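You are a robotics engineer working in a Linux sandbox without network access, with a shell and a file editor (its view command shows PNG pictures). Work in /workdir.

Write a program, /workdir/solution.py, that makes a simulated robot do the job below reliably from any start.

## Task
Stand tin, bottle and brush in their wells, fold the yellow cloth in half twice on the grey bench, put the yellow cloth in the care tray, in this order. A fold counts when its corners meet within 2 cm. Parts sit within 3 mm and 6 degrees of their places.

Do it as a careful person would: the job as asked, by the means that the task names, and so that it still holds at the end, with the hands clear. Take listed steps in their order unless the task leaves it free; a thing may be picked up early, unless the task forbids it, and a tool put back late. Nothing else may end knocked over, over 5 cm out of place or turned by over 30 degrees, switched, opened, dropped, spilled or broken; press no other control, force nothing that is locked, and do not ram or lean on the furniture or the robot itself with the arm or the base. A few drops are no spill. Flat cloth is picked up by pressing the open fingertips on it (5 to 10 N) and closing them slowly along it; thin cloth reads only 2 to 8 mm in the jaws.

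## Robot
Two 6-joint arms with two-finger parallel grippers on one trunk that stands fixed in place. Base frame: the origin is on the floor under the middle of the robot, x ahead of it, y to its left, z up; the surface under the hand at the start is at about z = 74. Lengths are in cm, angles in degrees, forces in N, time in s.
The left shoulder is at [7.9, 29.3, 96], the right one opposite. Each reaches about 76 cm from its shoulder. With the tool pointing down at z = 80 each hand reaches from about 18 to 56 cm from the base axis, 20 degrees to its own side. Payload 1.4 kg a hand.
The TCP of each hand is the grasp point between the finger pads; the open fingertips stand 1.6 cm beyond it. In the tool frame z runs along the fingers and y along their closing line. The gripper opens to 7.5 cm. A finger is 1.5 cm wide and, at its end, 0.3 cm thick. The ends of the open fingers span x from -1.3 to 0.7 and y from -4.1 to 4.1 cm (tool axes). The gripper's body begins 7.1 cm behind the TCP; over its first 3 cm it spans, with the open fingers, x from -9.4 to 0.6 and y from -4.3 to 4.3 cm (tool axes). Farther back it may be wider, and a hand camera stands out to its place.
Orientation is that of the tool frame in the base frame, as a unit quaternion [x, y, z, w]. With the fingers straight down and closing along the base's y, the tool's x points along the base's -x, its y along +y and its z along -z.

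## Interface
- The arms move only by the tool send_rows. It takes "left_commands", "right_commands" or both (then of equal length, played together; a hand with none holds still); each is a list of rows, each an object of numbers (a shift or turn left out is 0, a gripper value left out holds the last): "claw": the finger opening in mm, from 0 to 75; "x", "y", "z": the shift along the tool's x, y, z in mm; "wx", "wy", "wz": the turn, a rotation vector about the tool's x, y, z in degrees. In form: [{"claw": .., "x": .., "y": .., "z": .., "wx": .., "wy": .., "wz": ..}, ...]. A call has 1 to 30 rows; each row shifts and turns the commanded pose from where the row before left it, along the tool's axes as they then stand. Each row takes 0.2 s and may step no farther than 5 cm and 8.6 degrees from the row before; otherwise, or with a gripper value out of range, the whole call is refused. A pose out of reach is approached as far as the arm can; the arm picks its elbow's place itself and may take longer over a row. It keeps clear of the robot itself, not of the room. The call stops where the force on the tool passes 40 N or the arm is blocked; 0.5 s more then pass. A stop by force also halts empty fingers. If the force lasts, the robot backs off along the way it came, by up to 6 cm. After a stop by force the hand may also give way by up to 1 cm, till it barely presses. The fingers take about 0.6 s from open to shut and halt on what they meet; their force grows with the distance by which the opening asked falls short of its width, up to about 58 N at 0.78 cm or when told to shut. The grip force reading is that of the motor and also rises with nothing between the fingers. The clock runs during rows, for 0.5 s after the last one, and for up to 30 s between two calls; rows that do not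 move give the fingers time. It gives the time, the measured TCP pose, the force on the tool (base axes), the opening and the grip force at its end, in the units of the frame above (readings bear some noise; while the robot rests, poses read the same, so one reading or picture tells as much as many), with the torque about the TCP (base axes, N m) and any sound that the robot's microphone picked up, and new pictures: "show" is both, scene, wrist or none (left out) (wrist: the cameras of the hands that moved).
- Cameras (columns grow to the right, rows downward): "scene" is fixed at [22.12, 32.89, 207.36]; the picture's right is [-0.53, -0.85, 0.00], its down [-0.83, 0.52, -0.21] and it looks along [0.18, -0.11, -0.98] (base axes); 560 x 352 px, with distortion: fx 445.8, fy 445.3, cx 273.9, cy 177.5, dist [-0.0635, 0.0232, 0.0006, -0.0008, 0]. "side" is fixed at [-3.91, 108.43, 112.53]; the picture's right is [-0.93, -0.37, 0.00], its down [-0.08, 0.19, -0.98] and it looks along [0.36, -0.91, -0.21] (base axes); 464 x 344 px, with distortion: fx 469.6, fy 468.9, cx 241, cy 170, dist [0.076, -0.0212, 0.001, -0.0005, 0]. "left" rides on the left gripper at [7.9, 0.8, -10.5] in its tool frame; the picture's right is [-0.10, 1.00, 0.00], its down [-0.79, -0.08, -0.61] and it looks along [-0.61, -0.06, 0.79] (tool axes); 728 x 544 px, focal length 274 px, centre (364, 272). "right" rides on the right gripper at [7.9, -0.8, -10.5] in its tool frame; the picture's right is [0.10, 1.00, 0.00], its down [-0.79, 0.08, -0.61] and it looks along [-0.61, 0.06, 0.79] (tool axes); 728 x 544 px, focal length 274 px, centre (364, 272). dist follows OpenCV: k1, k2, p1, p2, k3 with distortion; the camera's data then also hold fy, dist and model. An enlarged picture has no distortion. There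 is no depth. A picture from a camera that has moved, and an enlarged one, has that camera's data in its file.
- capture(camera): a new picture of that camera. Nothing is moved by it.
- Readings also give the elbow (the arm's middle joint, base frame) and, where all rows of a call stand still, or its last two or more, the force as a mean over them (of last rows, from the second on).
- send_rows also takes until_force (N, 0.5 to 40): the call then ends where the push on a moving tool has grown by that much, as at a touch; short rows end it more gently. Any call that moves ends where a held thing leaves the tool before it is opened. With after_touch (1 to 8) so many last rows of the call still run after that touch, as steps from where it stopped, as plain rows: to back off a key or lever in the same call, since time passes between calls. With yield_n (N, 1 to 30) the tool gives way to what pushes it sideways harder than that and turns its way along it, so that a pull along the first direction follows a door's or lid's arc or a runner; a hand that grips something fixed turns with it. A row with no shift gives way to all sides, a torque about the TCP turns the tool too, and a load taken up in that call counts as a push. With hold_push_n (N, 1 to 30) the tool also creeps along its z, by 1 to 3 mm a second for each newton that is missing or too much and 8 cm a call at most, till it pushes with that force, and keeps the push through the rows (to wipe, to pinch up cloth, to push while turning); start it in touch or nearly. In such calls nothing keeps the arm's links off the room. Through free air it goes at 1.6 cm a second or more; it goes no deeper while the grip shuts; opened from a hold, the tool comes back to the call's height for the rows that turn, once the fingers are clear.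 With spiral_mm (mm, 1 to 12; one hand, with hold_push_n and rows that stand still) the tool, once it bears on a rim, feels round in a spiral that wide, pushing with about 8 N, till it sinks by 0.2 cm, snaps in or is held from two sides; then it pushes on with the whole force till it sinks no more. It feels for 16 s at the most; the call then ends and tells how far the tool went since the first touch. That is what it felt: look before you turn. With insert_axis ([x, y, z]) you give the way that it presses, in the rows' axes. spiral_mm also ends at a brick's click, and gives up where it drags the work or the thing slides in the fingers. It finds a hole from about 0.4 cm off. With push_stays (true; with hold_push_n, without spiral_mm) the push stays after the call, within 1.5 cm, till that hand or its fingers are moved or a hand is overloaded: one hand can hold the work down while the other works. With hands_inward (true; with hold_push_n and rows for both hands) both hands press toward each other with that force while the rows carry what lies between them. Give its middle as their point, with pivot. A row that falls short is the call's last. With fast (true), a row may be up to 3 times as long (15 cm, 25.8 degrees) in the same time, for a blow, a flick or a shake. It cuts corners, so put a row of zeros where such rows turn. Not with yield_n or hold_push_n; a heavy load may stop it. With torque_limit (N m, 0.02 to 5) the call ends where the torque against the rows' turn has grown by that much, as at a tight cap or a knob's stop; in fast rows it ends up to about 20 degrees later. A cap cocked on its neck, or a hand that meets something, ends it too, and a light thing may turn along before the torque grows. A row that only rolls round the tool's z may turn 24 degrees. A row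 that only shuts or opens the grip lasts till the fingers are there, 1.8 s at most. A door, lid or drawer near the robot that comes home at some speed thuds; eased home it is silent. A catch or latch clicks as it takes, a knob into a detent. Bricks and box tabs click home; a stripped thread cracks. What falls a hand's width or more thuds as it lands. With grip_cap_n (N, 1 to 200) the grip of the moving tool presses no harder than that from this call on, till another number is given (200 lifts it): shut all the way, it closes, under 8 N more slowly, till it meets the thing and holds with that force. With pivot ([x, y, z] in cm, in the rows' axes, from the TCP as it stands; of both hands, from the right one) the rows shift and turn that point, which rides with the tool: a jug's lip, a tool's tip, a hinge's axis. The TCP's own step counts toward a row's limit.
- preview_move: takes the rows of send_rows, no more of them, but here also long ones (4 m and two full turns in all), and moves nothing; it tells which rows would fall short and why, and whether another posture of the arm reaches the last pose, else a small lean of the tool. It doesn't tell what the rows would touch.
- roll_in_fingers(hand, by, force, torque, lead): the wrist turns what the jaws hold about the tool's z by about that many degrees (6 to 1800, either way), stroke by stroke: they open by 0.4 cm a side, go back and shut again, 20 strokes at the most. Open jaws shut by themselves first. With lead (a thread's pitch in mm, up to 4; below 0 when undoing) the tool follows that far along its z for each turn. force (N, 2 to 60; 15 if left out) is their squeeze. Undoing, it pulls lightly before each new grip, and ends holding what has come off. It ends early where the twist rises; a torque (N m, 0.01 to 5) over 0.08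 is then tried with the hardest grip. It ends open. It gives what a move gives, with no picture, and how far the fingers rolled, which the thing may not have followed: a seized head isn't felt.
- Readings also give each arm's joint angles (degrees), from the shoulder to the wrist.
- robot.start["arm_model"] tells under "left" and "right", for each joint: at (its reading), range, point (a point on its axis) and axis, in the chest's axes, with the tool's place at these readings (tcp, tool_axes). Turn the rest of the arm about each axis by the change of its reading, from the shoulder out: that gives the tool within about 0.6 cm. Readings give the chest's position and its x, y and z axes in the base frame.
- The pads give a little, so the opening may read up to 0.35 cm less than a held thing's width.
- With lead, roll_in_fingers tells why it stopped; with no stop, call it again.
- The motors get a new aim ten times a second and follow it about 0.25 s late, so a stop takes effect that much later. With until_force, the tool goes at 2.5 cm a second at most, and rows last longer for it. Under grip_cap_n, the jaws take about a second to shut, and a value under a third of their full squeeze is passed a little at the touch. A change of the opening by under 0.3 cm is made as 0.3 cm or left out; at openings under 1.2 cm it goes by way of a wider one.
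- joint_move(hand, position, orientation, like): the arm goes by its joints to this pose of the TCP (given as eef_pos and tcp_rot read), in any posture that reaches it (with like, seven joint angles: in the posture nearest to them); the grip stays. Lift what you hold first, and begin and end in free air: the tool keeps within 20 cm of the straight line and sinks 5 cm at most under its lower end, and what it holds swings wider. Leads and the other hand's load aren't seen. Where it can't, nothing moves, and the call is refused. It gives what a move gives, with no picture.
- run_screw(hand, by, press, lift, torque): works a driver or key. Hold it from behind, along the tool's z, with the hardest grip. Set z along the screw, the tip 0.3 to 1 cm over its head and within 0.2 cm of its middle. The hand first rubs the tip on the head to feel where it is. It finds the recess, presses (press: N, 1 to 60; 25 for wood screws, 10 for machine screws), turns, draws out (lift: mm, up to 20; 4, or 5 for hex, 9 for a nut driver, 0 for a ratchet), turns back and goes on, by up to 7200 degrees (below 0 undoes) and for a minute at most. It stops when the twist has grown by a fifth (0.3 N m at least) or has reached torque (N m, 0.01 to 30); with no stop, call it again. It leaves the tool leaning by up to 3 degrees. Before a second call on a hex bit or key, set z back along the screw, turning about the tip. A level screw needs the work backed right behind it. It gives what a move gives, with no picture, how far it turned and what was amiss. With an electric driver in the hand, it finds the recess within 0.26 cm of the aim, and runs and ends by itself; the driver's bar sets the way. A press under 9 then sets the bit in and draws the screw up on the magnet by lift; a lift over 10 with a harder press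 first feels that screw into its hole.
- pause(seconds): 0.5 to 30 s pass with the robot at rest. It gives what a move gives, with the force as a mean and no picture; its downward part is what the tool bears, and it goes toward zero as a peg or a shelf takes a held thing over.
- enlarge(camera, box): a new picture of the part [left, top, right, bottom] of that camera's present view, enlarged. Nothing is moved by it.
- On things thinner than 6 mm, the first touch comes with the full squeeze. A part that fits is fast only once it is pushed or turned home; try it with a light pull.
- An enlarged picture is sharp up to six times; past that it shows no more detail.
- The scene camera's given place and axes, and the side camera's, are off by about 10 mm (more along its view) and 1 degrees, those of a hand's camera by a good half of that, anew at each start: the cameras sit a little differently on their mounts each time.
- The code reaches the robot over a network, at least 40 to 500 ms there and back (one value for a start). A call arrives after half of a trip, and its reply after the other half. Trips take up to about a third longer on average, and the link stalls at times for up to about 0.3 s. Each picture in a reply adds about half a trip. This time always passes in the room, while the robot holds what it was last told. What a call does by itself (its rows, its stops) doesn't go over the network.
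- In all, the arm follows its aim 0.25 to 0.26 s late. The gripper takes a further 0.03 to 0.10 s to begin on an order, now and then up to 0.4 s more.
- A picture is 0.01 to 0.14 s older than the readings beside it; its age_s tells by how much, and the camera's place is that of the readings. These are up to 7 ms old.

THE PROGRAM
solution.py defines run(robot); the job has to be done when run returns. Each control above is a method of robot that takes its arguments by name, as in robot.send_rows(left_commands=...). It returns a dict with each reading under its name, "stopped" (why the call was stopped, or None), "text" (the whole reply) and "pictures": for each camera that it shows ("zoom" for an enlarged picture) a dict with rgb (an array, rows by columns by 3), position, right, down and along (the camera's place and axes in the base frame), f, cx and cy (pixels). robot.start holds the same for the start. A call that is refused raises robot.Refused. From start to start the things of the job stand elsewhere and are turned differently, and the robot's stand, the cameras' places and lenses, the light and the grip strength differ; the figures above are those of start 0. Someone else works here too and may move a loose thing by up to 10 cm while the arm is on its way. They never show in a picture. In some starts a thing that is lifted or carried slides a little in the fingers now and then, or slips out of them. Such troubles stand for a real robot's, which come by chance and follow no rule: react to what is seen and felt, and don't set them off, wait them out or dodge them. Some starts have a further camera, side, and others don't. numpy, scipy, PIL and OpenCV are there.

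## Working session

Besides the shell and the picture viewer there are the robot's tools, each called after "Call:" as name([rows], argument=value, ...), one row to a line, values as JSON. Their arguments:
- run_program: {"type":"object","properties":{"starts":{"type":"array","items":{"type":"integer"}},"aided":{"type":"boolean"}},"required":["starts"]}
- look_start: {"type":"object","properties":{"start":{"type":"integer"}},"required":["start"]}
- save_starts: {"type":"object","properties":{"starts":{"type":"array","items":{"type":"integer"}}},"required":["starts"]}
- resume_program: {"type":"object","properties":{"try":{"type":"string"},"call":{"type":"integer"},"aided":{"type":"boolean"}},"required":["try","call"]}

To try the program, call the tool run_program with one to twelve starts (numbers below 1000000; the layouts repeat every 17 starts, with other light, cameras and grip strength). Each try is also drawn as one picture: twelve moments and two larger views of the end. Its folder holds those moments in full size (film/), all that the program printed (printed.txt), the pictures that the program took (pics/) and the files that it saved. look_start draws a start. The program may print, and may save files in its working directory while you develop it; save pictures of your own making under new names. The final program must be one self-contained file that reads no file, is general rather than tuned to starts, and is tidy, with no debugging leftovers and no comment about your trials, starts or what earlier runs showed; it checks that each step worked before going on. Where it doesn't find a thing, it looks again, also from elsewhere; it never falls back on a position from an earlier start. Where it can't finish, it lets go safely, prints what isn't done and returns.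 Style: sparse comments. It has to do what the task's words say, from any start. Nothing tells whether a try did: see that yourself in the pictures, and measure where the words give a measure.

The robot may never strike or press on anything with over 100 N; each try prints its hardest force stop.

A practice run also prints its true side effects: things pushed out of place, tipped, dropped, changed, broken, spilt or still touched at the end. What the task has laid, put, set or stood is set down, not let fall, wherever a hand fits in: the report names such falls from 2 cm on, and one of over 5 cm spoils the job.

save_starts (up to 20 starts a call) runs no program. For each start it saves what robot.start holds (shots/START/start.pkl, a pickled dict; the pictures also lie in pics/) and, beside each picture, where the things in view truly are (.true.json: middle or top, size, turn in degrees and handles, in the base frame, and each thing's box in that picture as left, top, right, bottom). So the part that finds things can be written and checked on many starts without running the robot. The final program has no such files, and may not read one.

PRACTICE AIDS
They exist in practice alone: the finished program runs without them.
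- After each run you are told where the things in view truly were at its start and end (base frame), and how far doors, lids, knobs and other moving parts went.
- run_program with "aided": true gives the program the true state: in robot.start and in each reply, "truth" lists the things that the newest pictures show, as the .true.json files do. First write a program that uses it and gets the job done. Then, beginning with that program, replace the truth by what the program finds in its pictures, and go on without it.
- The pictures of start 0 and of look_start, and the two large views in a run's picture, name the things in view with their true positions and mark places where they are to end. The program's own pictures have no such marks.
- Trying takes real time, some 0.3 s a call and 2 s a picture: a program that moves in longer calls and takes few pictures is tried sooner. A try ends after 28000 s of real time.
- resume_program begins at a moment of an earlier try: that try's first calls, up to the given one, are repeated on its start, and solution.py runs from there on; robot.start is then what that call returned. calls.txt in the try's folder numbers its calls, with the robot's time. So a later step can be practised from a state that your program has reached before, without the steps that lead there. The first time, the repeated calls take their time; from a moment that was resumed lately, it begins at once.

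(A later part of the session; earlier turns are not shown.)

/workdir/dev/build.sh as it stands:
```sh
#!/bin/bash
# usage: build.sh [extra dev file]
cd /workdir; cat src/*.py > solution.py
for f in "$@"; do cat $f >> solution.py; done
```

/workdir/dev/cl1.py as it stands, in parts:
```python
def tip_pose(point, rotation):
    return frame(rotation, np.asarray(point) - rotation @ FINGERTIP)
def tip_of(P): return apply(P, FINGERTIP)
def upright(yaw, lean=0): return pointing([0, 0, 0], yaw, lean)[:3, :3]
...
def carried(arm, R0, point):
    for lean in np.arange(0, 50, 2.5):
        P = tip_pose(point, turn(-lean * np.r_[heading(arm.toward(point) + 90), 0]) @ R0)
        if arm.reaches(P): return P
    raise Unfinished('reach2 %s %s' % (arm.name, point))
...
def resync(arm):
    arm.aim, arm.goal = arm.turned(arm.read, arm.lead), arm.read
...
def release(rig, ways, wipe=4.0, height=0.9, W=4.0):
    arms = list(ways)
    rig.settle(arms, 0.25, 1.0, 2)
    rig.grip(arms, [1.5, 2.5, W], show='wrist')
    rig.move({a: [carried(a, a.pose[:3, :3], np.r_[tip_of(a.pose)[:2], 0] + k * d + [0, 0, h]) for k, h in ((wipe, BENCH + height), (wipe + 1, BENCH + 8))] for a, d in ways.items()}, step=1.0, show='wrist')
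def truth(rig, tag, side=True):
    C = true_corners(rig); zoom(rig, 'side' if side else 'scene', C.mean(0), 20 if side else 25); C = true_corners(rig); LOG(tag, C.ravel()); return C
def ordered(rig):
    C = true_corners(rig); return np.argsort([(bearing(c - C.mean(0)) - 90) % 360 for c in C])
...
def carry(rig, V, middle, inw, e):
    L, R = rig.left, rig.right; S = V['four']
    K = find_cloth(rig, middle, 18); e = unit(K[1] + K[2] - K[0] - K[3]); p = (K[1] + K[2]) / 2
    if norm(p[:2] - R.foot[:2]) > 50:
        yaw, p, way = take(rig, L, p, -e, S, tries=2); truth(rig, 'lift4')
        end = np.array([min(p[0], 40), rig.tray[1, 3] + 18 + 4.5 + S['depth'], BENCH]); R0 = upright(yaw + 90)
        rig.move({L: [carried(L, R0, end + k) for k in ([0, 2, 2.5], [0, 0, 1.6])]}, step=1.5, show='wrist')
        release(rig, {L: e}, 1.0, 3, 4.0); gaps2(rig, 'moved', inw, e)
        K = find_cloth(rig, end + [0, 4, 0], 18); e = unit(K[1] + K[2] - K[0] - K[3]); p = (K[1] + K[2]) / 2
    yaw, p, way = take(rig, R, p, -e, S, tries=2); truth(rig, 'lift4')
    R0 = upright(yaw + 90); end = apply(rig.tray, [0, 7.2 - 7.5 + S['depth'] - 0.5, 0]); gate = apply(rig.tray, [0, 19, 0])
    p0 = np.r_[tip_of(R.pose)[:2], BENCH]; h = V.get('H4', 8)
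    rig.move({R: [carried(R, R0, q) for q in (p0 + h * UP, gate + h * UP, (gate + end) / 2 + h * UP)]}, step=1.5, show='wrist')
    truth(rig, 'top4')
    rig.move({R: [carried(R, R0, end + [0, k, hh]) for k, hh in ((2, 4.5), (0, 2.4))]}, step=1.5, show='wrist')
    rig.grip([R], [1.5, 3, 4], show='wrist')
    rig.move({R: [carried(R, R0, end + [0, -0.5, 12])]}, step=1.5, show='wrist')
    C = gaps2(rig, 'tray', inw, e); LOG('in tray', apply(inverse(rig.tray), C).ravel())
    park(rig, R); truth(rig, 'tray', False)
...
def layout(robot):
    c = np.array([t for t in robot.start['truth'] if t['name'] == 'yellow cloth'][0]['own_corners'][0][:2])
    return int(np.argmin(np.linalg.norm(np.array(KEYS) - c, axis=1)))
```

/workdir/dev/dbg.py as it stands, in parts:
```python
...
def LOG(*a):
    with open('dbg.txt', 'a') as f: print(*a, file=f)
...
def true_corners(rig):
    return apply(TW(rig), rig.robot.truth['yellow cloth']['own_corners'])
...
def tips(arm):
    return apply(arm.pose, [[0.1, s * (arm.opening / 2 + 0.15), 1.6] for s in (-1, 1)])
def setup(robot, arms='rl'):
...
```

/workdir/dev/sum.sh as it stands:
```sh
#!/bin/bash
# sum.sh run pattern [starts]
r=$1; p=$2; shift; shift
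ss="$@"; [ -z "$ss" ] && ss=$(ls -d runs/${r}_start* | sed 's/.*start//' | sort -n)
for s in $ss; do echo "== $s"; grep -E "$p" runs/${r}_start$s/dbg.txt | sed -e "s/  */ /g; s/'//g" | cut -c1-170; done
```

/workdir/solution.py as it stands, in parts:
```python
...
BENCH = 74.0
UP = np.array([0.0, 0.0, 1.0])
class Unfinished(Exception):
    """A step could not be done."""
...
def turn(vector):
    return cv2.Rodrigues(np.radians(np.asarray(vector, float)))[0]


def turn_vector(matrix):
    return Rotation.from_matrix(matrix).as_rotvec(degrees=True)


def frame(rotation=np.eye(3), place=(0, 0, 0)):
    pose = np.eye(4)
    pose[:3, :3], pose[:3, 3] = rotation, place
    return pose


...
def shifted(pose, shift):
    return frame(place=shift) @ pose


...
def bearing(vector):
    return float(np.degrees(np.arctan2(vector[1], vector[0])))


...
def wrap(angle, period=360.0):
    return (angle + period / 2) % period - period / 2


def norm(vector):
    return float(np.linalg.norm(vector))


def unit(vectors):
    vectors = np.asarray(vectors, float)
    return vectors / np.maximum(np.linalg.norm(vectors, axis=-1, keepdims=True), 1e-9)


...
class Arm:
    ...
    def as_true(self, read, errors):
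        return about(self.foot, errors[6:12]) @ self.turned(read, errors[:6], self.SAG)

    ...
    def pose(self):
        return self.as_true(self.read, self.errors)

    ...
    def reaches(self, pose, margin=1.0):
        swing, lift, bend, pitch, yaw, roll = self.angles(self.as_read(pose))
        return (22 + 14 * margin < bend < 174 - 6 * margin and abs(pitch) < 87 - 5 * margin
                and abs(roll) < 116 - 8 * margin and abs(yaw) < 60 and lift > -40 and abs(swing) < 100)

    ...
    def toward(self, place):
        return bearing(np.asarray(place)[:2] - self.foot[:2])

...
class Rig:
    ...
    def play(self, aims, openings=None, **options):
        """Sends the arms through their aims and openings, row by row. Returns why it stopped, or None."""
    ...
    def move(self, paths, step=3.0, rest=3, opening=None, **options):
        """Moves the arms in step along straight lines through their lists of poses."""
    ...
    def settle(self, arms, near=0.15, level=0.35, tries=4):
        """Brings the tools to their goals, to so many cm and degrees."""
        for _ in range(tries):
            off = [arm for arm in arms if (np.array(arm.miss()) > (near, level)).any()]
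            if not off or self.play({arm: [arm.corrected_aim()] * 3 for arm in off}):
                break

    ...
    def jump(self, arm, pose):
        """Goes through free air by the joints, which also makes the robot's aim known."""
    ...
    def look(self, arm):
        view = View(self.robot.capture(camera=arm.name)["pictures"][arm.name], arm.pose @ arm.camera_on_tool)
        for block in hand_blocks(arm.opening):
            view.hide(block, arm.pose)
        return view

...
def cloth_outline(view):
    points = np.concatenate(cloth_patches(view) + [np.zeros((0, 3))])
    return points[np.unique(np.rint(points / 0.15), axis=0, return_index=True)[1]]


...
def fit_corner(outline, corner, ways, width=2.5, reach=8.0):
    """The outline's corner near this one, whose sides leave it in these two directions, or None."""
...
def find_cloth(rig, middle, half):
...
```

View /workdir/t.png

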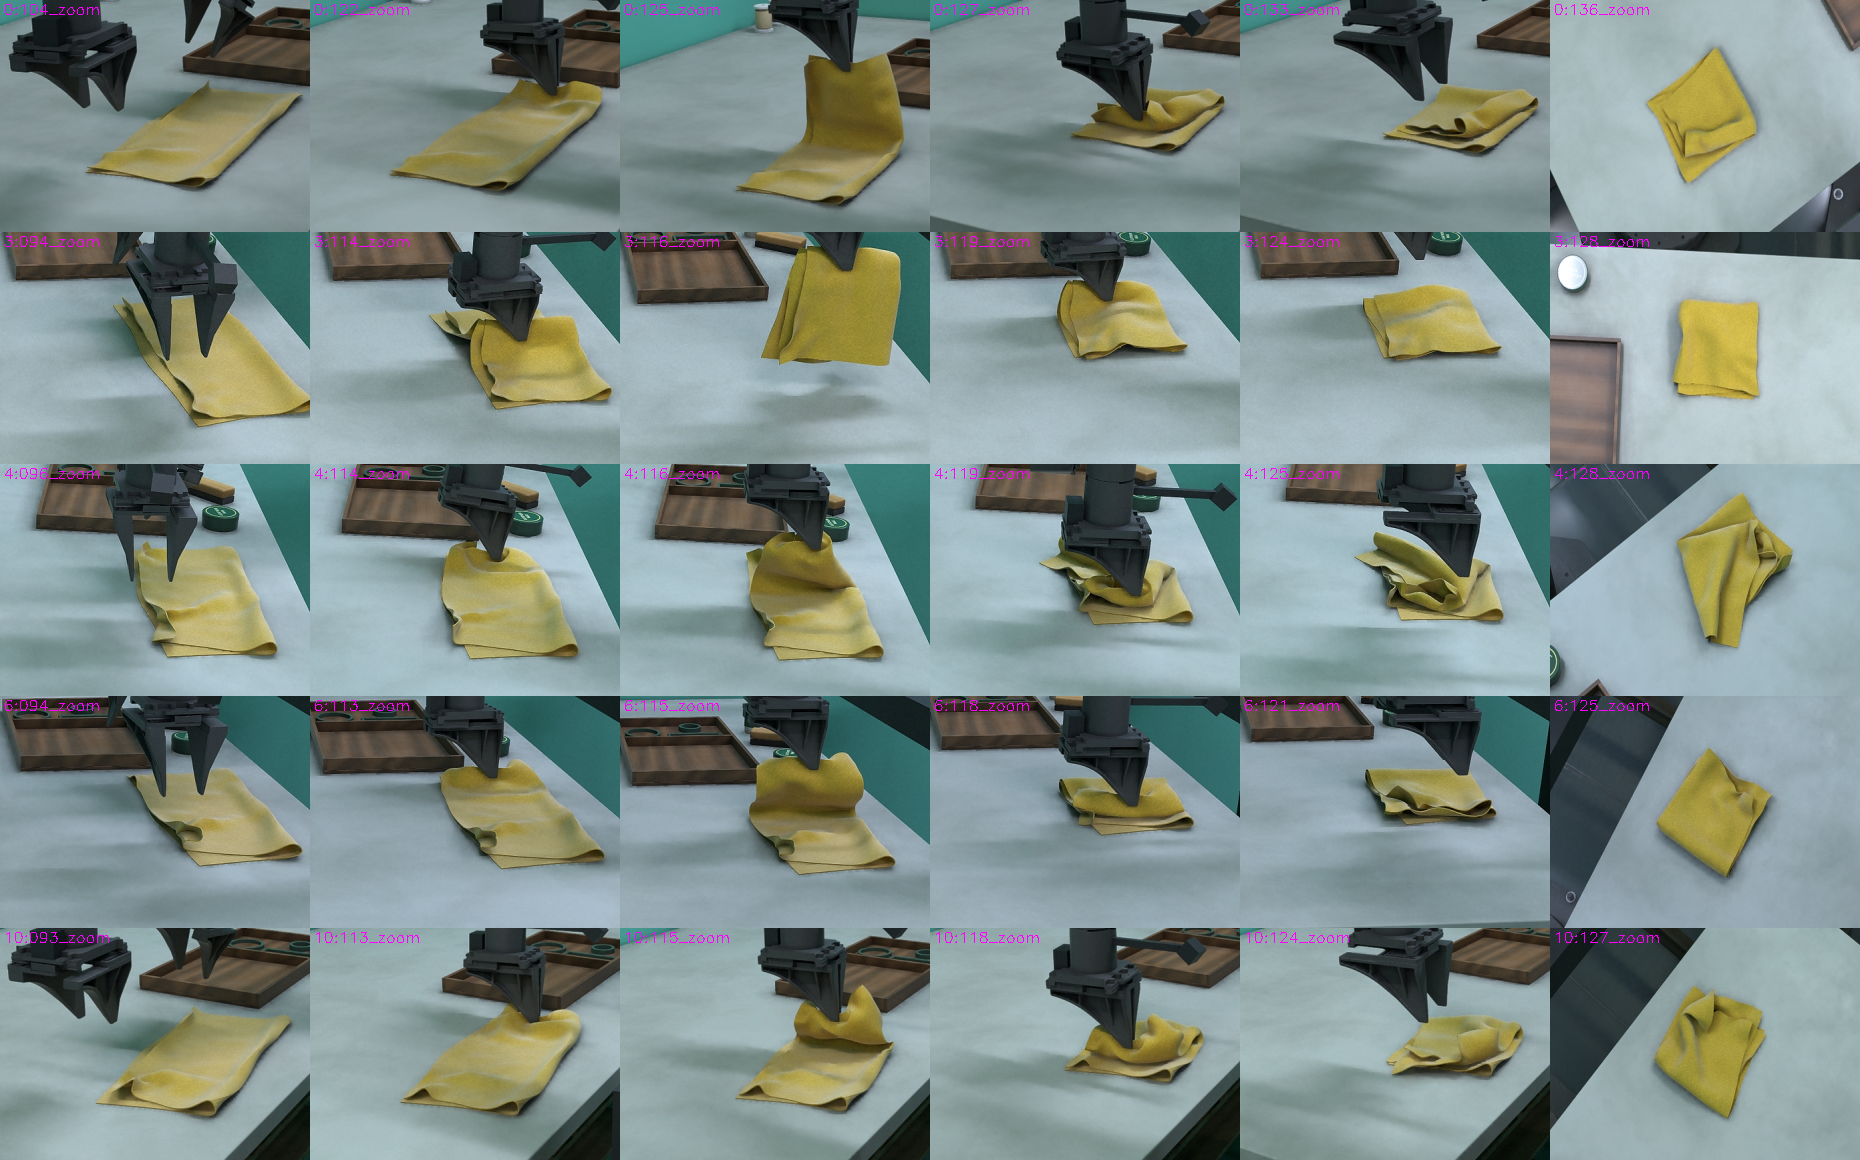

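```bash
cd /workdir; cat > dev/cl2.py <<'E'
def level_pose(arm, point, line, least=0):
    for lean in [l for l in (0, 5, -5, 10, -10, 15, -15, 20, -20, 25, -25, 30, 35) if not least or l >= least]:
        for yaw in sorted((line + 90, line - 90), key=lambda y: abs(wrap(y - arm.toward(point)))):
            if all(arm.reaches(tip_pose(point + [0, 0, h], upright(yaw, lean))) for h in (-0.5, 6)): return tip_pose(point, upright(yaw, lean))
    raise Unfinished('reach %s %s' % (arm.name, point))
def approach(rig, poses, opening, height):
    for a, P in poses.items():
        if norm(a.pose[:3, 3] - P[:3, 3]) > 15 or norm(turn_vector(a.pose[:3, :3].T @ P[:3, :3])) > 60:
            rig.jump(a, carried(a, P[:3, :3], tip_of(P) + 14 * UP))
    rig.move({a: [shifted(P, height * UP)] for a, P in poses.items()}, opening=opening)
def press(rig, poses, force):
    rig.move({a: [shifted(P, 1.4 * UP)] for a, P in poses.items()}); rig.settle(list(poses), 0.15, 0.5, 3)
    rig.move({a: [shifted(P, -0.1 * UP)] for a, P in poses.items()}, step=0.6, rest=1)
    rig.play({a: [a.aim] * 5 for a in poses}, hold_push_n=force)
def rise(rig, arms, height, **kw):
    rig.move({a: [shifted(a.as_true(a.goal, a.errors), height * UP)] for a in arms}, step=1.0, **kw)
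    for a in arms: resync(a)
def shut(rig, arms, force, slow=False):
    for k in range(3):
        ws = list(np.arange(max(a.opening for a in arms) - 0.35, 1.25, -0.35)) + [0]
        aims = {a: [a.aim @ frame(place=[0.002 * (i % 2 == 0 and not slow), 0, 0]) for i in range(len(ws))] + [a.aim] * 3 for a in arms}
        if not rig.play(aims, {a: ws for a in arms}, hold_push_n=force, show='wrist'): break
def slide(rig, V):
    L, R = rig.left, rig.right
    K = find_cloth(rig, np.array([48, 22, BENCH]), 40); rig.o = ordered(rig); C0 = true_corners(rig)[rig.o]
    e = unit(K[1] - K[0]); inw = np.cross(UP, e); size = norm(K[1] - K[0]); ins = 2.5
    edge = rig.tray[0, 3] - 24.5; X = max(edge + 0.5, 26) + ins; Y = max(rig.tray[1, 3] + 18 + 3, -4) + size / 2
    start = {L: K[0] + ins * (e + inw), R: K[1] + ins * (inw - e)}
    end = {a: np.array([X, Y + a.side * (size / 2 - ins + 0.2), BENCH]) for a in (L, R)}
    R0 = {a: carried(a, upright(a.toward(start[a]), 10), max(start[a], end[a], key=lambda p: norm(p - a.foot)))[:3, :3] for a in (L, R)}
    poses = {a: carried(a, R0[a], start[a]) for a in (L, R)}
    approach(rig, poses, 0, 3); press(rig, poses, V['push'])
    LOG('slide down', [tip_of(a.pose)[2] for a in (L, R)], L.force, R.force)
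    rig.move({a: [carried(a, R0[a], end[a] - 0.1 * UP)] for a in (L, R)}, step=1.0, hold_push_n=V['push'], show='wrist')
    LOG('slide end', [tip_of(a.pose) - end[a] for a in (L, R)], L.force, R.force)
    rise(rig, (L, R), 6)
    C = truth(rig, 'slid')[rig.o]
    LOG('SLID', 'wanted', (end[L] - start[L])[:2], (end[R] - start[R])[:2], 'got', (C - C0)[:2, :2].ravel(), 'sides', np.linalg.norm(C - np.roll(C, 1, 0), axis=1))
    return np.array([[X - ins + dx, Y + dy * size / 2, BENCH] for dx, dy in ((0, 1), (0, -1), (size, -1), (size, 1))])
def seen_corners(rig, arm, K, which, width=3.0):
    out = cloth_outline(rig.look(arm)); K = K.copy()
    for i in which:
        c = fit_corner(out, K[i], [unit(K[(i + 1) % 4] - K[i]), unit(K[i - 1] - K[i])], width, 7)
        if c is None: raise Unfinished('corner %d %s' % (i, arm.name))
        K[i] = c
    LOG('seen - true', arm.name, (K - true_corners(rig)[rig.o])[list(which), :2].ravel())
    return K
def lay(rig, R0, end, way, V, top=17.5, slope=1.4, roll=0):
    arms = list(R0); run = slope * (top - 1.3)
    tilt = lambda k: turn(k * roll * np.cross(UP, way))
    rig.move({a: [carried(a, R0[a], np.r_[tip_of(a.pose)[:2], BENCH + 10]), carried(a, R0[a], np.r_[tip_of(a.pose)[:2], BENCH + top]), carried(a, R0[a], end[a] - run * way + top * UP)] for a in arms}, step=1.5, rest=5, show='wrist')
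    truth(rig, 'hanging')
    rig.move({a: [carried(a, tilt(k) @ R0[a], end[a] + (1 - k) * (top * UP - run * way) + k * 1.3 * UP) for k in (0.3, 0.6, 0.8, 1)] for a in arms}, step=1.5)
    truth(rig, 'down')
def fold1c(rig, V, K):
    L, R = rig.left, rig.right; W = V['W1']; inset = V['inset']
    def plan(K):
        mids = {L: (K[0] + K[3]) / 2, R: (K[1] + K[2]) / 2}; e = unit(mids[R] - mids[L])
        return {a: level_pose(a, mids[a] + a.side * inset * e + 0.1 * UP, bearing(e) + 90, 15) for a in (L, R)}, e
    approach(rig, plan(K)[0], W, 6)
    K = seen_corners(rig, L, K, (0, 3)); K = seen_corners(rig, R, K, (1, 2))
    poses, e = plan(K); inw = np.cross(UP, e); C0 = true_corners(rig)[rig.o]
    press(rig, poses, V['force'])
    for a in (L, R):
        t = tips(a); t = t[np.argsort(t @ inw)]; LOG('tips down', a.name, 'z %.2f rise %.2f off %.2f' % (t[0, 2], t[1, 2] - t[0, 2], (tip_of(a.pose) - tip_of(poses[a])) @ inw), a.force)
    shut(rig, (L, R), V['force'], V['slow']); C = true_corners(rig)[rig.o]
    LOG('GATHER1', W, (C - C0) @ inw, 'hands', np.array([(tip_of(a.pose) - tip_of(poses[a])) @ inw for a in (L, R)]), 'w', L.opening, R.opening)
    rise(rig, (L, R), 4); LOG('lifted', L.opening, R.opening)
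    if min(L.opening, R.opening) < 0.1: raise Unfinished('no grip')
    span = norm(K[1] - K[0] + K[2] - K[3]) / 2; edge = rig.tray[0, 3] - 24.5; Y = max(rig.tray[1, 3] + 18 + 3, -2) + span / 2
    X = max(edge + 2.5, 27) + W / 2
    R0 = {a: turn([0, 0, -bearing(inw)]) @ poses[a][:3, :3] for a in (L, R)}
    end = {a: np.array([X, Y + a.side * (span / 2 - inset + V['taut']), BENCH]) for a in (L, R)}; way = np.array([-1., 0, 0])
    lay(rig, R0, end, way, V, 18.5 - W / 2, 1.3, V['roll'])
    release(rig, {a: way for a in (L, R)}, V['wipe'], 1.8, 3.0)
    C2 = truth(rig, 'fold1')[rig.o]
    LOG('GAPS1', np.array([((C2[n] - C2[f])[0], (C2[n] - C2[f])[1], C2[n, 2] - BENCH, C2[f, 2] - BENCH) for n, f in ((0, 3), (1, 2))]).ravel())
    return C2.mean(0) - [7, 0, 0]
def gaps2(rig, tag, inw, e):
    C = truth(rig, tag)[rig.o]; ref = C.mean(0)
    LOG('GAPS_' + tag, np.array([((C[i] - ref) @ inw, (C[i] - ref) @ e, C[i, 2] - BENCH) for i in range(4)]).ravel().round(1), 'max %.1f' % max(norm(a - b) for a in C for b in C))
    return C
def fold2c(rig, V, middle):
    L = rig.left; K = find_cloth(rig, middle, 24); W = V['W2']
    def plan(K):
        e = unit(K[2] - K[3]); inw = np.cross(UP, e); far = (K[2] + K[3]) / 2
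        return level_pose(L, far + ((K.mean(0) - far) @ inw) * inw + 0.3 * UP, bearing(e)), e
    approach(rig, {L: plan(K)[0]}, W, 7)
    K = seen_corners(rig, L, K, (2, 3), 2.0); P, e = plan(K); inw = np.cross(UP, e); C0 = true_corners(rig)[rig.o]
    press(rig, {L: P}, V['force'])
    t = tips(L); t = t[np.argsort(t @ e)]; LOG('tips down', L.name, 'z %.2f rise %.2f off %.2f' % (t[0, 2], t[1, 2] - t[0, 2], (tip_of(L.pose) - tip_of(P)) @ e), L.force)
    shut(rig, (L,), V['force'], V['slow']); C = true_corners(rig)[rig.o]
    LOG('GATHER2', W, (C - C0) @ e, 'hand %.2f' % ((tip_of(L.pose) - tip_of(P)) @ e), 'w', L.opening)
    rise(rig, (L,), 4); LOG('lifted', L.opening)
    if L.opening < 0.1: raise Unfinished('no grip')
    R0 = {L: turn([0, 0, -bearing(inw)]) @ P[:3, :3]}; way = np.array([0, -1., 0])
    end = np.array([max(rig.tray[0, 3] - 24.5 + 10, 34), max(rig.tray[1, 3] + 18 + 4, -3) + W / 2, BENCH])
    lay(rig, R0, {L: end}, way, V, 18.5 - W / 2, 1.4)
    release(rig, {L: way}, V['wipe'], 2.4, 3.0)
    inw = np.array([1., 0, 0]); gaps2(rig, 'fold2', inw, way)
    return end - 5 * way, inw, way
E
cat > dev/x6.py <<'E'
def run(robot):
    k = layout(robot); rig = setup(robot)
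    V = dict(push=(3, 5)[k % 2], W1=(4.5, 6.0, 7.4)[k % 3], W2=(5.5, 7.4)[k // 3 % 2], inset=4.0, force=6, slow=k >= 9, taut=0.2, roll=(0, 25)[k // 2 % 2], wipe=3.0,
             four=dict(depth=(2.6, 3.4)[k % 2], gap=0.7, rise=0.6, follow=1))
    LOG('V', V)
    try:
        K = slide(rig, V)
        m = fold1c(rig, V, K)
        m, inw, e = fold2c(rig, V, m)
        carry(rig, V, m, inw, e)
    except (Unfinished, robot.Refused) as why:
        LOG('UNFINISHED', why)
E
sed -i 's/if norm(p\[:2\] - R.foot\[:2\]) > 50:/if norm(p[:2] - R.foot[:2]) > 55:/' dev/cl1.py
dev/build.sh dev/dbg.py dev/cl1.py dev/cl2.py dev/x6.py; python - <<'E'
import numpy as np
exec(open('solution.py').read())
# sign of the roll: the fingers should point against the way
way=np.array([-1.,0,0]); print(turn(25*np.cross(UP,way))@[0,0,-1])
E
```

```text
[ 0.42  0.   -0.91]
```

Call:
run_program(starts=[0,1,2,3,4,5,6,7,8,9,10,11], aided=true)

```text
start 0: the program ran to its end; ended at 170 s after 125 calls; force stops 0; side effects: none; picture: runs/013_start0/film.png
truly, at the start (base frame, cm): green wax tin middle [28.4, 0.7, 75.2], turned -108.0 degrees; wooden polishing brush middle [29.3, -17.4, 75.4], turned 47.0 degrees; leather cream bottle middle [30.2, -25.4, 77.4], turned -87.0 degrees; yellow cloth middle [41.6, 27.6, 74.1], its own corners [[28.5, 45.5, 74.1], [23.9, 15.6, 74.1], [53.9, 10.4, 74.1], [58.4, 40.3, 74.1]], 100% lying open; grey bench top [63.8, 0.3, 74.0], turned -90.0 degrees; care tray top [47.5, -7.0, 74.6], turned -90.0 degrees; wooden care tray middle [47.5, -14.2, 75.2], turned -90.0 degrees
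truly, at the end (base frame, cm): green wax tin middle [28.4, 0.7, 75.2], turned -108.0 degrees; wooden polishing brush middle [29.3, -17.4, 75.4], turned 47.0 degrees; leather cream bottle middle [30.2, -25.4, 77.4], turned -87.0 degrees; yellow cloth middle [44.1, -2.7, 75.8], its own corners [[38.3, 9.5, 74.2], [38.0, 7.9, 74.1], [53.2, -0.1, 74.7], [51.9, 0.7, 75.2]], 35% lying open; grey bench top [63.8, 0.3, 74.0], turned -90.0 degrees; care tray top [47.5, -7.0, 74.6], turned -90.0 degrees; wooden care tray middle [47.5, -14.2, 75.2], turned -90.0 degrees

start 1: the program ran to its end; ended at 195 s after 135 calls; force stops 0; side effects: none; picture: runs/013_start1/film.png
truly, at the start (base frame, cm): green wax tin middle [38.7, -9.0, 75.2], turned -86.0 degrees; wooden polishing brush middle [40.3, -30.0, 75.4], turned 2.0 degrees; leather cream bottle middle [38.3, -39.3, 77.4], turned -66.0 degrees; yellow cloth middle [53.2, 15.3, 74.1], its own corners [[37.3, 30.7, 74.1], [37.8, 0.5, 74.1], [68.2, 0.4, 74.1], [67.6, 30.7, 74.1]], 100% lying open; grey bench top [73.7, -9.7, 74.0], turned -90.0 degrees; care tray top [57.5, -17.0, 74.6], turned -90.0 degrees; wooden care tray middle [57.5, -24.2, 75.2], turned -90.0 degrees
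truly, at the end (base frame, cm): green wax tin middle [38.7, -9.0, 75.2], turned -86.0 degrees; wooden polishing brush middle [40.3, -30.0, 75.4], turned 2.0 degrees; leather cream bottle middle [38.3, -39.3, 77.4], turned -66.0 degrees; yellow cloth middle [57.6, -16.7, 75.2], its own corners [[63.8, -9.1, 74.9], [64.0, -9.9, 74.7], [67.3, -10.9, 74.7], [64.4, -9.6, 75.4]], 28% lying open; grey bench top [73.7, -9.7, 74.0], turned -90.0 degrees; care tray top [57.5, -17.0, 74.6], turned -90.0 degrees; glue brush middle [14.2, 70.6, 76.3], turned -170.0 degrees; white charger middle [27.7, 81.8, 86.6], turned -90.0 degrees; glue-caked board middle [-8.3, 79.6, 77.0], turned -179.0 degrees; wooden care tray middle [57.5, -24.2, 75.2], turned -90.0 degrees

start 2: the program ran to its end; ended at 210 s after 128 calls; force stops 0; side effects: none; picture: runs/013_start2/film.png
truly, at the start (base frame, cm): green wax tin middle [35.9, -5.9, 75.2], turned -87.0 degrees; wooden polishing brush middle [34.9, -18.1, 75.4], turned 150.0 degrees; leather cream bottle middle [33.8, -34.1, 77.4], turned -108.0 degrees; yellow cloth middle [53.1, 21.5, 74.1], its own corners [[38.0, 37.8, 74.1], [36.9, 7.5, 74.1], [67.3, 5.8, 74.1], [68.4, 36.1, 74.1]], 100% lying open; grey bench top [68.7, -4.7, 74.0], turned -90.0 degrees; care tray top [52.5, -12.0, 74.6], turned -90.0 degrees; wooden care tray middle [52.5, -19.2, 75.2], turned -90.0 degrees
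truly, at the end (base frame, cm): green wax tin middle [35.9, -5.9, 75.2], turned -87.0 degrees; wooden polishing brush middle [34.9, -18.1, 75.4], turned 150.0 degrees; leather cream bottle middle [33.8, -34.1, 77.4], turned -108.0 degrees; yellow cloth middle [51.0, -8.8, 75.6], its own corners [[50.4, 4.6, 74.7], [47.9, -1.1, 74.1], [60.6, -4.8, 74.7], [59.1, -8.5, 74.9]], 34% lying open; grey bench top [68.7, -4.7, 74.0], turned -90.0 degrees; care tray top [52.5, -12.0, 74.6], turned -90.0 degrees; glue brush middle [9.2, 75.6, 76.3], turned -170.0 degrees; white charger middle [22.7, 86.8, 86.6], turned -90.0 degrees; wooden care tray middle [52.5, -19.2, 75.2], turned -90.0 degrees
truly, parts that move: brown mailer right front ear turns from 90 (shut) to 0 (open) degrees: -0 at the start, -0 to -0 on the way, -0 at the end; brown mailer front wall turns from 90 (shut) to 0 (open) degrees: 0 at the start, 0 to 0 on the way, 0 at the end; brown mailer right outer wall turns from 90 (shut) to 0 (open) degrees: -0 at the start, -0 to -0 on the way, -0 at the end; brown mailer right inner wall turns from 90 (shut) to 0 (open) degrees: 0 at the start, 0 to 0 on the way, 0 at the end

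start 3: the program ran to its end; ended at 80 s after 63 calls; force stops 0; side effects: none; picture: runs/013_start3/film.png
truly, at the start (base frame, cm): green wax tin middle [37.1, -15.5, 75.2], turned -101.0 degrees; wooden polishing brush middle [39.1, -28.6, 75.4], turned -126.0 degrees; leather cream bottle middle [42.6, -36.1, 77.4], turned -73.0 degrees; yellow cloth middle [54.0, 18.8, 74.1], its own corners [[37.0, 33.1, 74.1], [39.7, 2.9, 74.1], [70.0, 5.0, 74.1], [67.3, 35.2, 74.1]], 100% lying open; grey bench top [73.7, -9.7, 74.0], turned -90.0 degrees; care tray top [57.5, -17.0, 74.6], turned -90.0 degrees; wooden care tray middle [57.5, -24.2, 75.2], turned -90.0 degrees
truly, at the end (base frame, cm): green wax tin middle [37.1, -15.5, 75.2], turned -101.0 degrees; wooden polishing brush middle [39.1, -28.6, 75.4], turned -126.0 degrees; leather cream bottle middle [42.6, -36.1, 77.4], turned -73.0 degrees; yellow cloth middle [49.3, 14.5, 74.1], its own corners [[32.9, 29.4, 74.1], [34.4, -0.8, 74.1], [64.8, 0.1, 74.1], [63.3, 30.4, 74.1]], 100% lying open; grey bench top [73.7, -9.7, 74.0], turned -90.0 degrees; care tray top [57.5, -17.0, 74.6], turned -90.0 degrees; wooden care tray middle [57.5, -24.2, 75.2], turned -90.0 degrees

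start 4: the program ran to its end; ended at 134 s after 89 calls; force stops 0; side effects: none; picture: runs/013_start4/film.png
truly, at the start (base frame, cm): green wax tin middle [39.8, -11.7, 75.2], turned -80.0 degrees; wooden polishing brush middle [40.3, -25.4, 75.4], turned -136.0 degrees; leather cream bottle middle [42.4, -36.7, 77.4], turned -73.0 degrees; yellow cloth middle [53.2, 19.4, 74.1], its own corners [[37.5, 35.1, 74.1], [37.6, 4.8, 74.1], [67.9, 4.3, 74.1], [67.9, 34.5, 74.1]], 100% lying open; grey bench top [73.7, -9.7, 74.0], turned -90.0 degrees; care tray top [57.5, -17.0, 74.6], turned -90.0 degrees; wooden care tray middle [57.5, -24.2, 75.2], turned -90.0 degrees
truly, at the end (base frame, cm): green wax tin middle [39.8, -11.7, 75.2], turned -80.0 degrees; wooden polishing brush middle [40.3, -25.4, 75.4], turned -136.0 degrees; leather cream bottle middle [42.4, -36.7, 77.4], turned -73.0 degrees; yellow cloth middle [43.7, 11.5, 74.5], its own corners [[51.3, 26.4, 74.1], [48.5, 1.9, 74.1], [49.6, -4.8, 74.1], [52.8, 25.2, 74.1]], 52% lying open; grey bench top [73.7, -9.7, 74.0], turned -90.0 degrees; care tray top [57.5, -17.0, 74.6], turned -90.0 degrees; rolled leather strap middle [55.0, 20.3, 48.1], turned -90.0 degrees; wooden care tray middle [57.5, -24.2, 75.2], turned -90.0 degrees

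start 5: the program ran to its end; ended at 185 s after 130 calls; force stops 0; side effects: none; picture: runs/013_start5/film.png
truly, at the start (base frame, cm): green wax tin middle [39.3, -16.3, 75.2], turned -105.0 degrees; wooden polishing brush middle [40.0, -29.9, 75.4], turned 47.0 degrees; leather cream bottle middle [40.9, -39.4, 77.4], turned -84.0 degrees; yellow cloth middle [54.2, 11.4, 74.1], its own corners [[38.5, 27.0, 74.1], [38.6, -3.2, 74.1], [69.0, -3.7, 74.1], [68.9, 26.6, 74.1]], 100% lying open; grey bench top [73.7, -9.7, 74.0], turned -90.0 degrees; care tray top [57.5, -17.0, 74.6], turned -90.0 degrees
truly, at the end (base frame, cm): green wax tin middle [39.3, -16.3, 75.2], turned -105.0 degrees; wooden polishing brush middle [40.0, -29.9, 75.4], turned 47.0 degrees; leather cream bottle middle [40.9, -39.4, 77.4], turned -84.0 degrees; yellow cloth middle [58.0, -16.7, 75.0], its own corners [[65.3, -10.1, 75.1], [65.5, -9.3, 74.7], [67.2, -11.3, 74.7], [65.9, -11.7, 75.1]], 28% lying open; grey bench top [73.7, -9.7, 74.0], turned -90.0 degrees; care tray top [57.5, -17.0, 74.6], turned -90.0 degrees; glue brush middle [14.2, 70.6, 76.3], turned -170.0 degrees; white charger middle [27.7, 81.8, 86.6], turned -90.0 degrees; crusted glue pot middle [-8.1, 79.6, 81.3], turned 180.0 degrees; glue-caked board middle [-8.3, 79.6, 77.0], turned -179.0 degrees

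start 6: the program ran to its end; ended at 118 s after 79 calls; force stops 0; side effects: ck cloth is still touched; picture: runs/013_start6/film.png
truly, at the start (base frame, cm): green wax tin middle [35.3, -5.2, 75.2], turned -113.0 degrees; wooden polishing brush middle [34.1, -18.5, 75.4], turned -114.0 degrees; leather cream bottle middle [36.0, -28.0, 77.4], turned -86.0 degrees; yellow cloth middle [53.0, 25.0, 74.1], its own corners [[33.6, 35.8, 74.1], [42.0, 6.7, 74.1], [71.3, 14.5, 74.1], [63.0, 43.6, 74.1]], 100% lying open; grey bench top [68.8, 0.3, 74.0], turned -90.0 degrees; care tray top [52.5, -7.0, 74.6], turned -90.0 degrees; wooden care tray middle [52.5, -14.2, 75.2], turned -90.0 degrees
truly, at the end (base frame, cm): green wax tin middle [35.3, -5.2, 75.2], turned -113.0 degrees; wooden polishing brush middle [34.1, -18.5, 75.4], turned -114.0 degrees; leather cream bottle middle [36.0, -28.0, 77.4], turned -86.0 degrees; yellow cloth middle [38.4, 21.1, 74.2], its own corners [[44.4, 37.4, 74.1], [45.2, 7.2, 74.1], [45.7, 5.5, 74.1], [46.9, 35.5, 74.2]], 56% lying open; grey bench top [68.8, 0.3, 74.0], turned -90.0 degrees; care tray top [52.5, -7.0, 74.6], turned -90.0 degrees; wooden care tray middle [52.5, -14.2, 75.2], turned -90.0 degrees; rolled leather strap middle [50.0, 30.3, 48.1], turned -90.0 degrees

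start 7: the program ran to its end; ended at 40 s after 42 calls; force stops 0; side effects: none; picture: runs/013_start7/film.png
truly, at the start (base frame, cm): green wax tin middle [39.6, -16.5, 75.2], turned -90.0 degrees; wooden polishing brush middle [39.1, -28.1, 75.4], turned 129.0 degrees; leather cream bottle middle [39.2, -36.9, 77.4], turned -101.0 degrees; yellow cloth middle [55.9, 14.1, 74.1], its own corners [[36.8, 25.4, 74.1], [44.4, -3.9, 74.1], [74.0, 3.2, 74.1], [66.4, 32.5, 74.1]], 100% lying open; grey bench top [73.7, -9.7, 74.0], turned -90.0 degrees; care tray top [57.5, -17.0, 74.6], turned -90.0 degrees
truly, at the end (base frame, cm): green wax tin middle [39.6, -16.5, 75.2], turned -90.0 degrees; wooden polishing brush middle [39.1, -28.1, 75.4], turned 129.0 degrees; leather cream bottle middle [39.2, -36.9, 77.4], turned -101.0 degrees; yellow cloth middle [55.9, 14.1, 74.1], its own corners [[36.8, 25.4, 74.1], [44.4, -3.9, 74.1], [74.0, 3.2, 74.1], [66.4, 32.5, 74.1]], 100% lying open; grey bench top [73.7, -9.7, 74.0], turned -90.0 degrees; care tray top [57.5, -17.0, 74.6], turned -90.0 degrees; wooden care tray middle [57.5, -24.2, 75.2], turned -90.0 degrees

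start 8: the program ran to its end; ended at 212 s after 126 calls; force stops 0; side effects: none; picture: runs/013_start8/film.png
truly, at the start (base frame, cm): green wax tin middle [38.9, -13.2, 75.2], turned -73.0 degrees; wooden polishing brush middle [37.7, -28.7, 75.4], turned -7.0 degrees; leather cream bottle middle [41.9, -38.1, 77.4], turned -104.0 degrees; yellow cloth middle [50.4, 15.3, 74.1], its own corners [[33.3, 29.5, 74.1], [36.2, -0.6, 74.1], [66.5, 1.6, 74.1], [63.7, 31.7, 74.1]], 100% lying open; grey bench top [73.7, -9.7, 74.0], turned -90.0 degrees; care tray top [57.5, -17.0, 74.6], turned -90.0 degrees; wooden care tray middle [57.5, -24.2, 75.2], turned -90.0 degrees
truly, at the end (base frame, cm): green wax tin middle [38.9, -13.2, 75.2], turned -73.0 degrees; wooden polishing brush middle [37.7, -28.7, 75.4], turned -7.0 degrees; leather cream bottle middle [41.9, -38.1, 77.4], turned -104.0 degrees; yellow cloth middle [57.4, -16.6, 75.2], its own corners [[62.7, -6.7, 76.7], [63.2, -10.0, 74.7], [65.3, -11.0, 74.7], [65.4, -10.0, 74.7]], 30% lying open; grey bench top [73.7, -9.7, 74.0], turned -90.0 degrees; care tray top [57.5, -17.0, 74.6], turned -90.0 degrees

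start 9: the program ran to its end; ended at 220 s after 126 calls; force stops 0; side effects: none; picture: runs/013_start9/film.png
truly, at the start (base frame, cm): green wax tin middle [27.8, -16.7, 75.2], turned -108.0 degrees; wooden polishing brush middle [30.3, -30.4, 75.4], turned 147.0 degrees; leather cream bottle middle [28.3, -40.7, 77.4], turned -88.0 degrees; yellow cloth middle [46.8, 11.5, 74.1], its own corners [[34.3, 29.8, 74.1], [28.7, 0.1, 74.1], [58.5, -6.1, 74.1], [64.0, 23.6, 74.1]], 100% lying open; grey bench top [63.7, -14.7, 74.0], turned -90.0 degrees; care tray top [47.5, -22.0, 74.6], turned -90.0 degrees; wooden care tray middle [47.5, -29.2, 75.2], turned -90.0 degrees
truly, at the end (base frame, cm): green wax tin middle [27.8, -16.7, 75.2], turned -108.0 degrees; wooden polishing brush middle [30.3, -30.4, 75.4], turned 147.0 degrees; leather cream bottle middle [28.3, -40.7, 77.4], turned -88.0 degrees; yellow cloth middle [46.7, -22.5, 75.2], its own corners [[53.2, -14.5, 74.7], [50.0, -13.0, 74.7], [51.8, -13.9, 74.7], [52.2, -15.2, 75.1]], 27% lying open; grey bench top [63.7, -14.7, 74.0], turned -90.0 degrees; care tray top [47.5, -22.0, 74.6], turned -90.0 degrees; glue brush middle [4.2, 65.6, 76.3], turned -170.0 degrees; wooden care tray middle [47.5, -29.2, 75.2], turned -90.0 degrees; crusted glue pot middle [-18.1, 74.6, 81.3], turned 180.0 degrees; thread spool middle [15.4, 93.3, 79.6], turned 180.0 degrees; glue-caked board middle [-18.3, 74.6, 77.0], turned -179.0 degrees

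start 10: the program ran to its end; ended at 114 s after 77 calls; force stops 0; side effects: ck cloth is still touched; picture: runs/013_start10/film.png
truly, at the start (base frame, cm): green wax tin middle [32.2, -11.1, 75.2], turned -94.0 degrees; wooden polishing brush middle [33.9, -24.1, 75.4], turned 65.0 degrees; leather cream bottle middle [33.9, -32.2, 77.4], turned -118.0 degrees; yellow cloth middle [47.7, 21.5, 74.1], its own corners [[38.1, 41.4, 74.1], [28.2, 12.8, 74.1], [56.7, 2.4, 74.1], [66.6, 31.0, 74.1]], 100% lying open; grey bench top [68.7, -4.7, 74.0], turned -90.0 degrees; care tray top [52.5, -12.0, 74.6], turned -90.0 degrees; wooden care tray middle [52.5, -19.2, 75.2], turned -90.0 degrees
truly, at the end (base frame, cm): green wax tin middle [32.2, -11.1, 75.2], turned -94.0 degrees; wooden polishing brush middle [33.9, -24.1, 75.4], turned 65.0 degrees; leather cream bottle middle [33.9, -32.2, 77.4], turned -118.0 degrees; yellow cloth middle [38.7, 15.9, 74.4], its own corners [[45.7, 31.7, 74.1], [46.0, 1.5, 74.1], [45.5, 0.8, 74.3], [45.6, 31.0, 74.3]], 50% lying open; grey bench top [68.7, -4.7, 74.0], turned -90.0 degrees; care tray top [52.5, -12.0, 74.6], turned -90.0 degrees; wooden care tray middle [52.5, -19.2, 75.2], turned -90.0 degrees; brown mailer front wall middle [48.5, -4.7, 47.1], turned to 0.0 degrees (shut 90.0, open 0.0)
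truly, parts that move: brown mailer front wall turns from 90 (shut) to 0 (open) degrees: 0 at the start, 0 to 0 on the way, 0 at the end

start 11: the program ran to its end; ended at 204 s after 127 calls; force stops 0; side effects: none; picture: runs/013_start11/film.png
truly, at the start (base frame, cm): green wax tin middle [40.8, -14.8, 75.2], turned -110.0 degrees; wooden polishing brush middle [39.9, -28.7, 75.4], turned -38.0 degrees; leather cream bottle middle [39.5, -38.2, 77.4], turned -64.0 degrees; yellow cloth middle [56.2, 13.7, 74.1], its own corners [[39.7, 28.5, 74.1], [41.4, -1.7, 74.1], [71.8, -0.5, 74.1], [70.0, 29.7, 74.1]], 100% lying open; grey bench top [73.7, -9.7, 74.0], turned -90.0 degrees; care tray top [57.5, -17.0, 74.6], turned -90.0 degrees; wooden care tray middle [57.5, -24.2, 75.2], turned -90.0 degrees
truly, at the end (base frame, cm): green wax tin middle [40.8, -14.8, 75.2], turned -110.0 degrees; wooden polishing brush middle [39.9, -28.7, 75.4], turned -38.0 degrees; leather cream bottle middle [39.5, -38.2, 77.4], turned -64.0 degrees; yellow cloth middle [57.9, -17.6, 75.2], its own corners [[65.5, -10.6, 74.9], [60.2, -8.2, 74.7], [65.8, -10.6, 74.7], [66.8, -11.7, 74.8]], 31% lying open; grey bench top [73.7, -9.7, 74.0], turned -90.0 degrees; care tray top [57.5, -17.0, 74.6], turned -90.0 degrees; glue brush middle [14.2, 70.6, 76.3], turned -170.0 degrees; white charger middle [27.7, 81.8, 86.6], turned -90.0 degrees; crusted glue pot middle [-8.1, 79.6, 81.3], turned 180.0 degrees; glue-caked board middle [-8.3, 79.6, 77.0], turned -179.0 degrees; wooden care tray middle [57.5, -24.2, 75.2], turned -90.0 degrees
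```

```bash
cd /workdir; dev/sum.sh 013 "^tips down|GATHER|GAPS|UNFIN|^TAKE" | sed -e 's/TAKE \([a-z]*\) \([0-9]\) {depth: \([0-9.]*\), gap: [0-9.]*, rise: \([0-9.]*\).*} w/T\2 d\3 ->/; s/tips down //; s/ off [-0-9.]* \[.*//' | awk '/^(left|right) z/{printf "%s ",$0; next} {print}'; dev/sum.sh 013 "SLID" 0 1 6 10
```

```text
== 0
left z 74.34 rise -0.01 right z 74.78 rise 0.06 GATHER1 4.5 [ 1.7 4. -0.7 -2.2] hands [0.27 1.02] w 0.19 0.19
GAPS1 [-5.6 0.6 0.1 0.1 -3.6 6.9 0.1 0.1]
left z 74.30 rise -0.00 GATHER2 5.5 [ 1.8 -1.98 -3.54 2.61] hand -0.06 w 0.89
GAPS_fold2 [-6.9 -7.1 0.1 -7.1 2.6 0.1 6.8 2.8 0.1 7.1 1.8 0.6] max 17.0
right z 74.45 rise 0.64 off -0.19 T0 d2.6 -> 0.19
GAPS_tray [-7. -5.6 0.2 -7.3 -4.1 0.1 7.8 5.3 0.7 6.5 4.4 1.2] max 17.7
== 1
left z 74.23 rise 0.03 right z 74.42 rise 0.11 GATHER1 6.0 [ 3.6 4.5 0.84 -2.97] hands [0.42 0.74] w 0.22 0.18
GAPS1 [-2. -0.19 0.1 0.1 -3.1 -0.09 0.1 0.1 ]
left z 74.11 rise -0.01 GATHER2 5.5 [ 0.84 -2.18 -2.39 2.38] hand 0.15 w 0.29
GAPS_fold2 [-1.1 -1. 0.1 -1. 0.4 0.1 2.5 1.3 0.1 -0.4 -0.8 0.6] max 4.3
right z 74.12 rise 0.64 off -0.03 T0 d3.4 -> 0.4
GAPS_tray [-1.1 -0.9 0.9 -0.9 -0. 0.7 2.4 1.2 0.7 -0.5 -0.3 1.4] max 3.9
== 2
left z 74.02 rise 0.06 right z 74.48 rise 0.04 GATHER1 7.4 [ 5.64 3.84 -2.99 -3.39] hands [0.65 0.42] w 0.29 0.25
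GAPS1 [-2.42 1.67 0.1 0.2 -1.21 1.19 0.1 0.3 ]
left z 73.90 rise -0.00 GATHER2 5.5 [ 1.83 -1.7 -1.7 2.02] hand -0.10 w 0.86
GAPS_fold2 [-7.5 -8.2 0.1 -1.1 6.3 0.1 5. -0.2 0.1 3.6 2.1 0.3] max 15.9
right z 74.17 rise 0.64 off 0.00 T0 d2.6 -> 0.22
GAPS_tray [-4.2 -6.9 0.7 -6.6 -1.1 0.1 6.1 2.2 0.7 4.7 5.9 0.9] max 15.7
== 3
UNFINISHED corner 2 right
== 4
left z 74.24 rise 0.01 right z 74.43 rise 0.09 GATHER1 6.0 [ 3.1 5.11 -0.58 -2.78] hands [0.05 1.22] w 0.22 0.18
GAPS1 [-1.53 1.17 0.1 0.1 -1.25 6.67 0.1 0.1 ]
UNFINISHED corner 2 left
== 5
left z 74.11 rise 0.05 right z 74.33 rise 0.05 GATHER1 7.4 [ 3.71 3.91 -4.21 -3.02] hands [0.57 0.37] w 0.29 0.29
GAPS1 [-0.4 1.1 0.1 0.2 0.4 1. 0.1 0.3]
left z 74.07 rise -0.01 GATHER2 7.4 [ 3.1 -2.3 -2.5 3.39] hand 0.00 w 0.29
GAPS_fold2 [-0.3 -1.2 0.5 -1.5 -0.2 0.1 1.5 1.1 0.1 0.3 0.4 0.3] max 3.4
right z 74.08 rise 0.64 off 0.06 T0 d3.4 -> 0.29
GAPS_tray [-0.7 -0.4 1.1 -0.5 -1.2 0.7 1.2 0.6 0.7 -0.1 1.1 1.1] max 2.6
== 6
left z 74.11 rise -0.00 right z 74.61 rise 0.03 GATHER1 4.5 [ 2.64 3.43 -1.36 -1.26] hands [0.01 0.78] w 0.17 0.2
UNFINISHED reach2 left [30.76 31.6 75.8 ]
== 7
UNFINISHED it found no way there; nothing moved
== 8
left z 74.19 rise 0.05 right z 74.40 rise 0.01 GATHER1 7.4 [ 3.81 4.92 -3.91 -2.71] hands [0.49 0.98] w 0.27 0.26
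GAPS1 [-3.91 1.88 0.1 0.1 0.39 2. 0.2 0.1 ]
left z 74.14 rise 0.01 GATHER2 5.5 [ 1.8 -2. -2.1 2.6] hand 0.15 w 0.66
GAPS_fold2 [-1.3 -2.9 0.1 -0.7 1.1 0.1 1.3 2. 0.1 0.7 -0.3 0.1] max 5.5
right z 74.12 rise 0.66 off 0.11 T0 d2.6 -> 0.7
GAPS_tray [-1.5 -2.7 2.7 -0.9 0.6 0.7 1.2 1.6 0.7 1.3 0.6 0.7] max 5.4
== 9
left z 74.08 rise -0.01 right z 74.31 rise -0.01 GATHER1 4.5 [ 1.9 2.2 -1.61 -1.81] hands [0.31 0.08] w 0.19 0.25
GAPS1 [-0.21 0.4 0.1 0.3 -0.71 0.29 0.1 0.3 ]
left z 74.00 rise -0.01 GATHER2 7.4 [ 5.17 -2.81 -4.1 5.28] hand -0.17 w 0.3
GAPS_fold2 [ 1.9 0.6 0.1 -2.1 -0.6 0.1 -0.9 -0.3 0.1 1.1 0.3 0.5] max 4.1
right z 74.04 rise 0.65 off -0.04 T0 d3.4 -> 0.36
GAPS_tray [ 1.4 0.1 0.7 -1.8 -0.8 0.7 -0. -0.2 0.7 0.4 1. 1.1] max 3.5
== 10
left z 73.95 rise -0.04 right z 74.27 rise 0.07 GATHER1 6.0 [ 1.62 3.82 -0.73 -2.23] hands [0.29 0.59] w 0.19 0.34
UNFINISHED reach2 left [30.48 26.64 75.8 ]
== 11
left z 74.23 rise 0.08 right z 74.30 rise 0.02 GATHER1 7.4 [ 4.04 4.33 -3.08 -3.29] hands [0.61 0.52] w 0.37 0.24
GAPS1 [-1.87 1.24 0.1 0.1 -0.68 0.92 0.1 0.3 ]
left z 74.11 rise -0.03 GATHER2 7.4 [ 3.02 -2.98 -2.98 3. ] hand -0.06 w 0.29
GAPS_fold2 [ 0.8 -0.4 0.1 -4.5 -1.6 0.1 1.2 1.1 0.1 2.5 0.9 0.1] max 7.4
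right z 74.00 rise 0.61 off -0.31 T0 d3.4 -> 0.4
GAPS_tray [ 0.9 0.4 0.9 -4.3 -2.6 0.7 1.2 0.5 0.7 2.2 1.7 0.8] max 7.5
== 0
SLID wanted [-2.18 -8.07] [ 2.04 -8.83] got [-2.5 -7.9 2.3 -8.2] sides [30.2 30.2 30.3 30.3]
== 1
SLID wanted [-5.45 -3.9 ] [-4.88 -4.31] got [-4.51 -3.99 -4.01 -4.09] sides [30.4 30.32 30.3 30.31]
== 6
SLID wanted [-7.43 -0.18] [-13.12 -1.25] got [ -4.7 1.21 -11.8 0.11] sides [30.31 30.23 30.41 30.33]
== 10
SLID wanted [-10.18 -8.26] [ -1.24 -10.37] got [-8.95 -7.95 -0.46 -9.6 ] sides [30.26 30.23 30.36 30.23]
```

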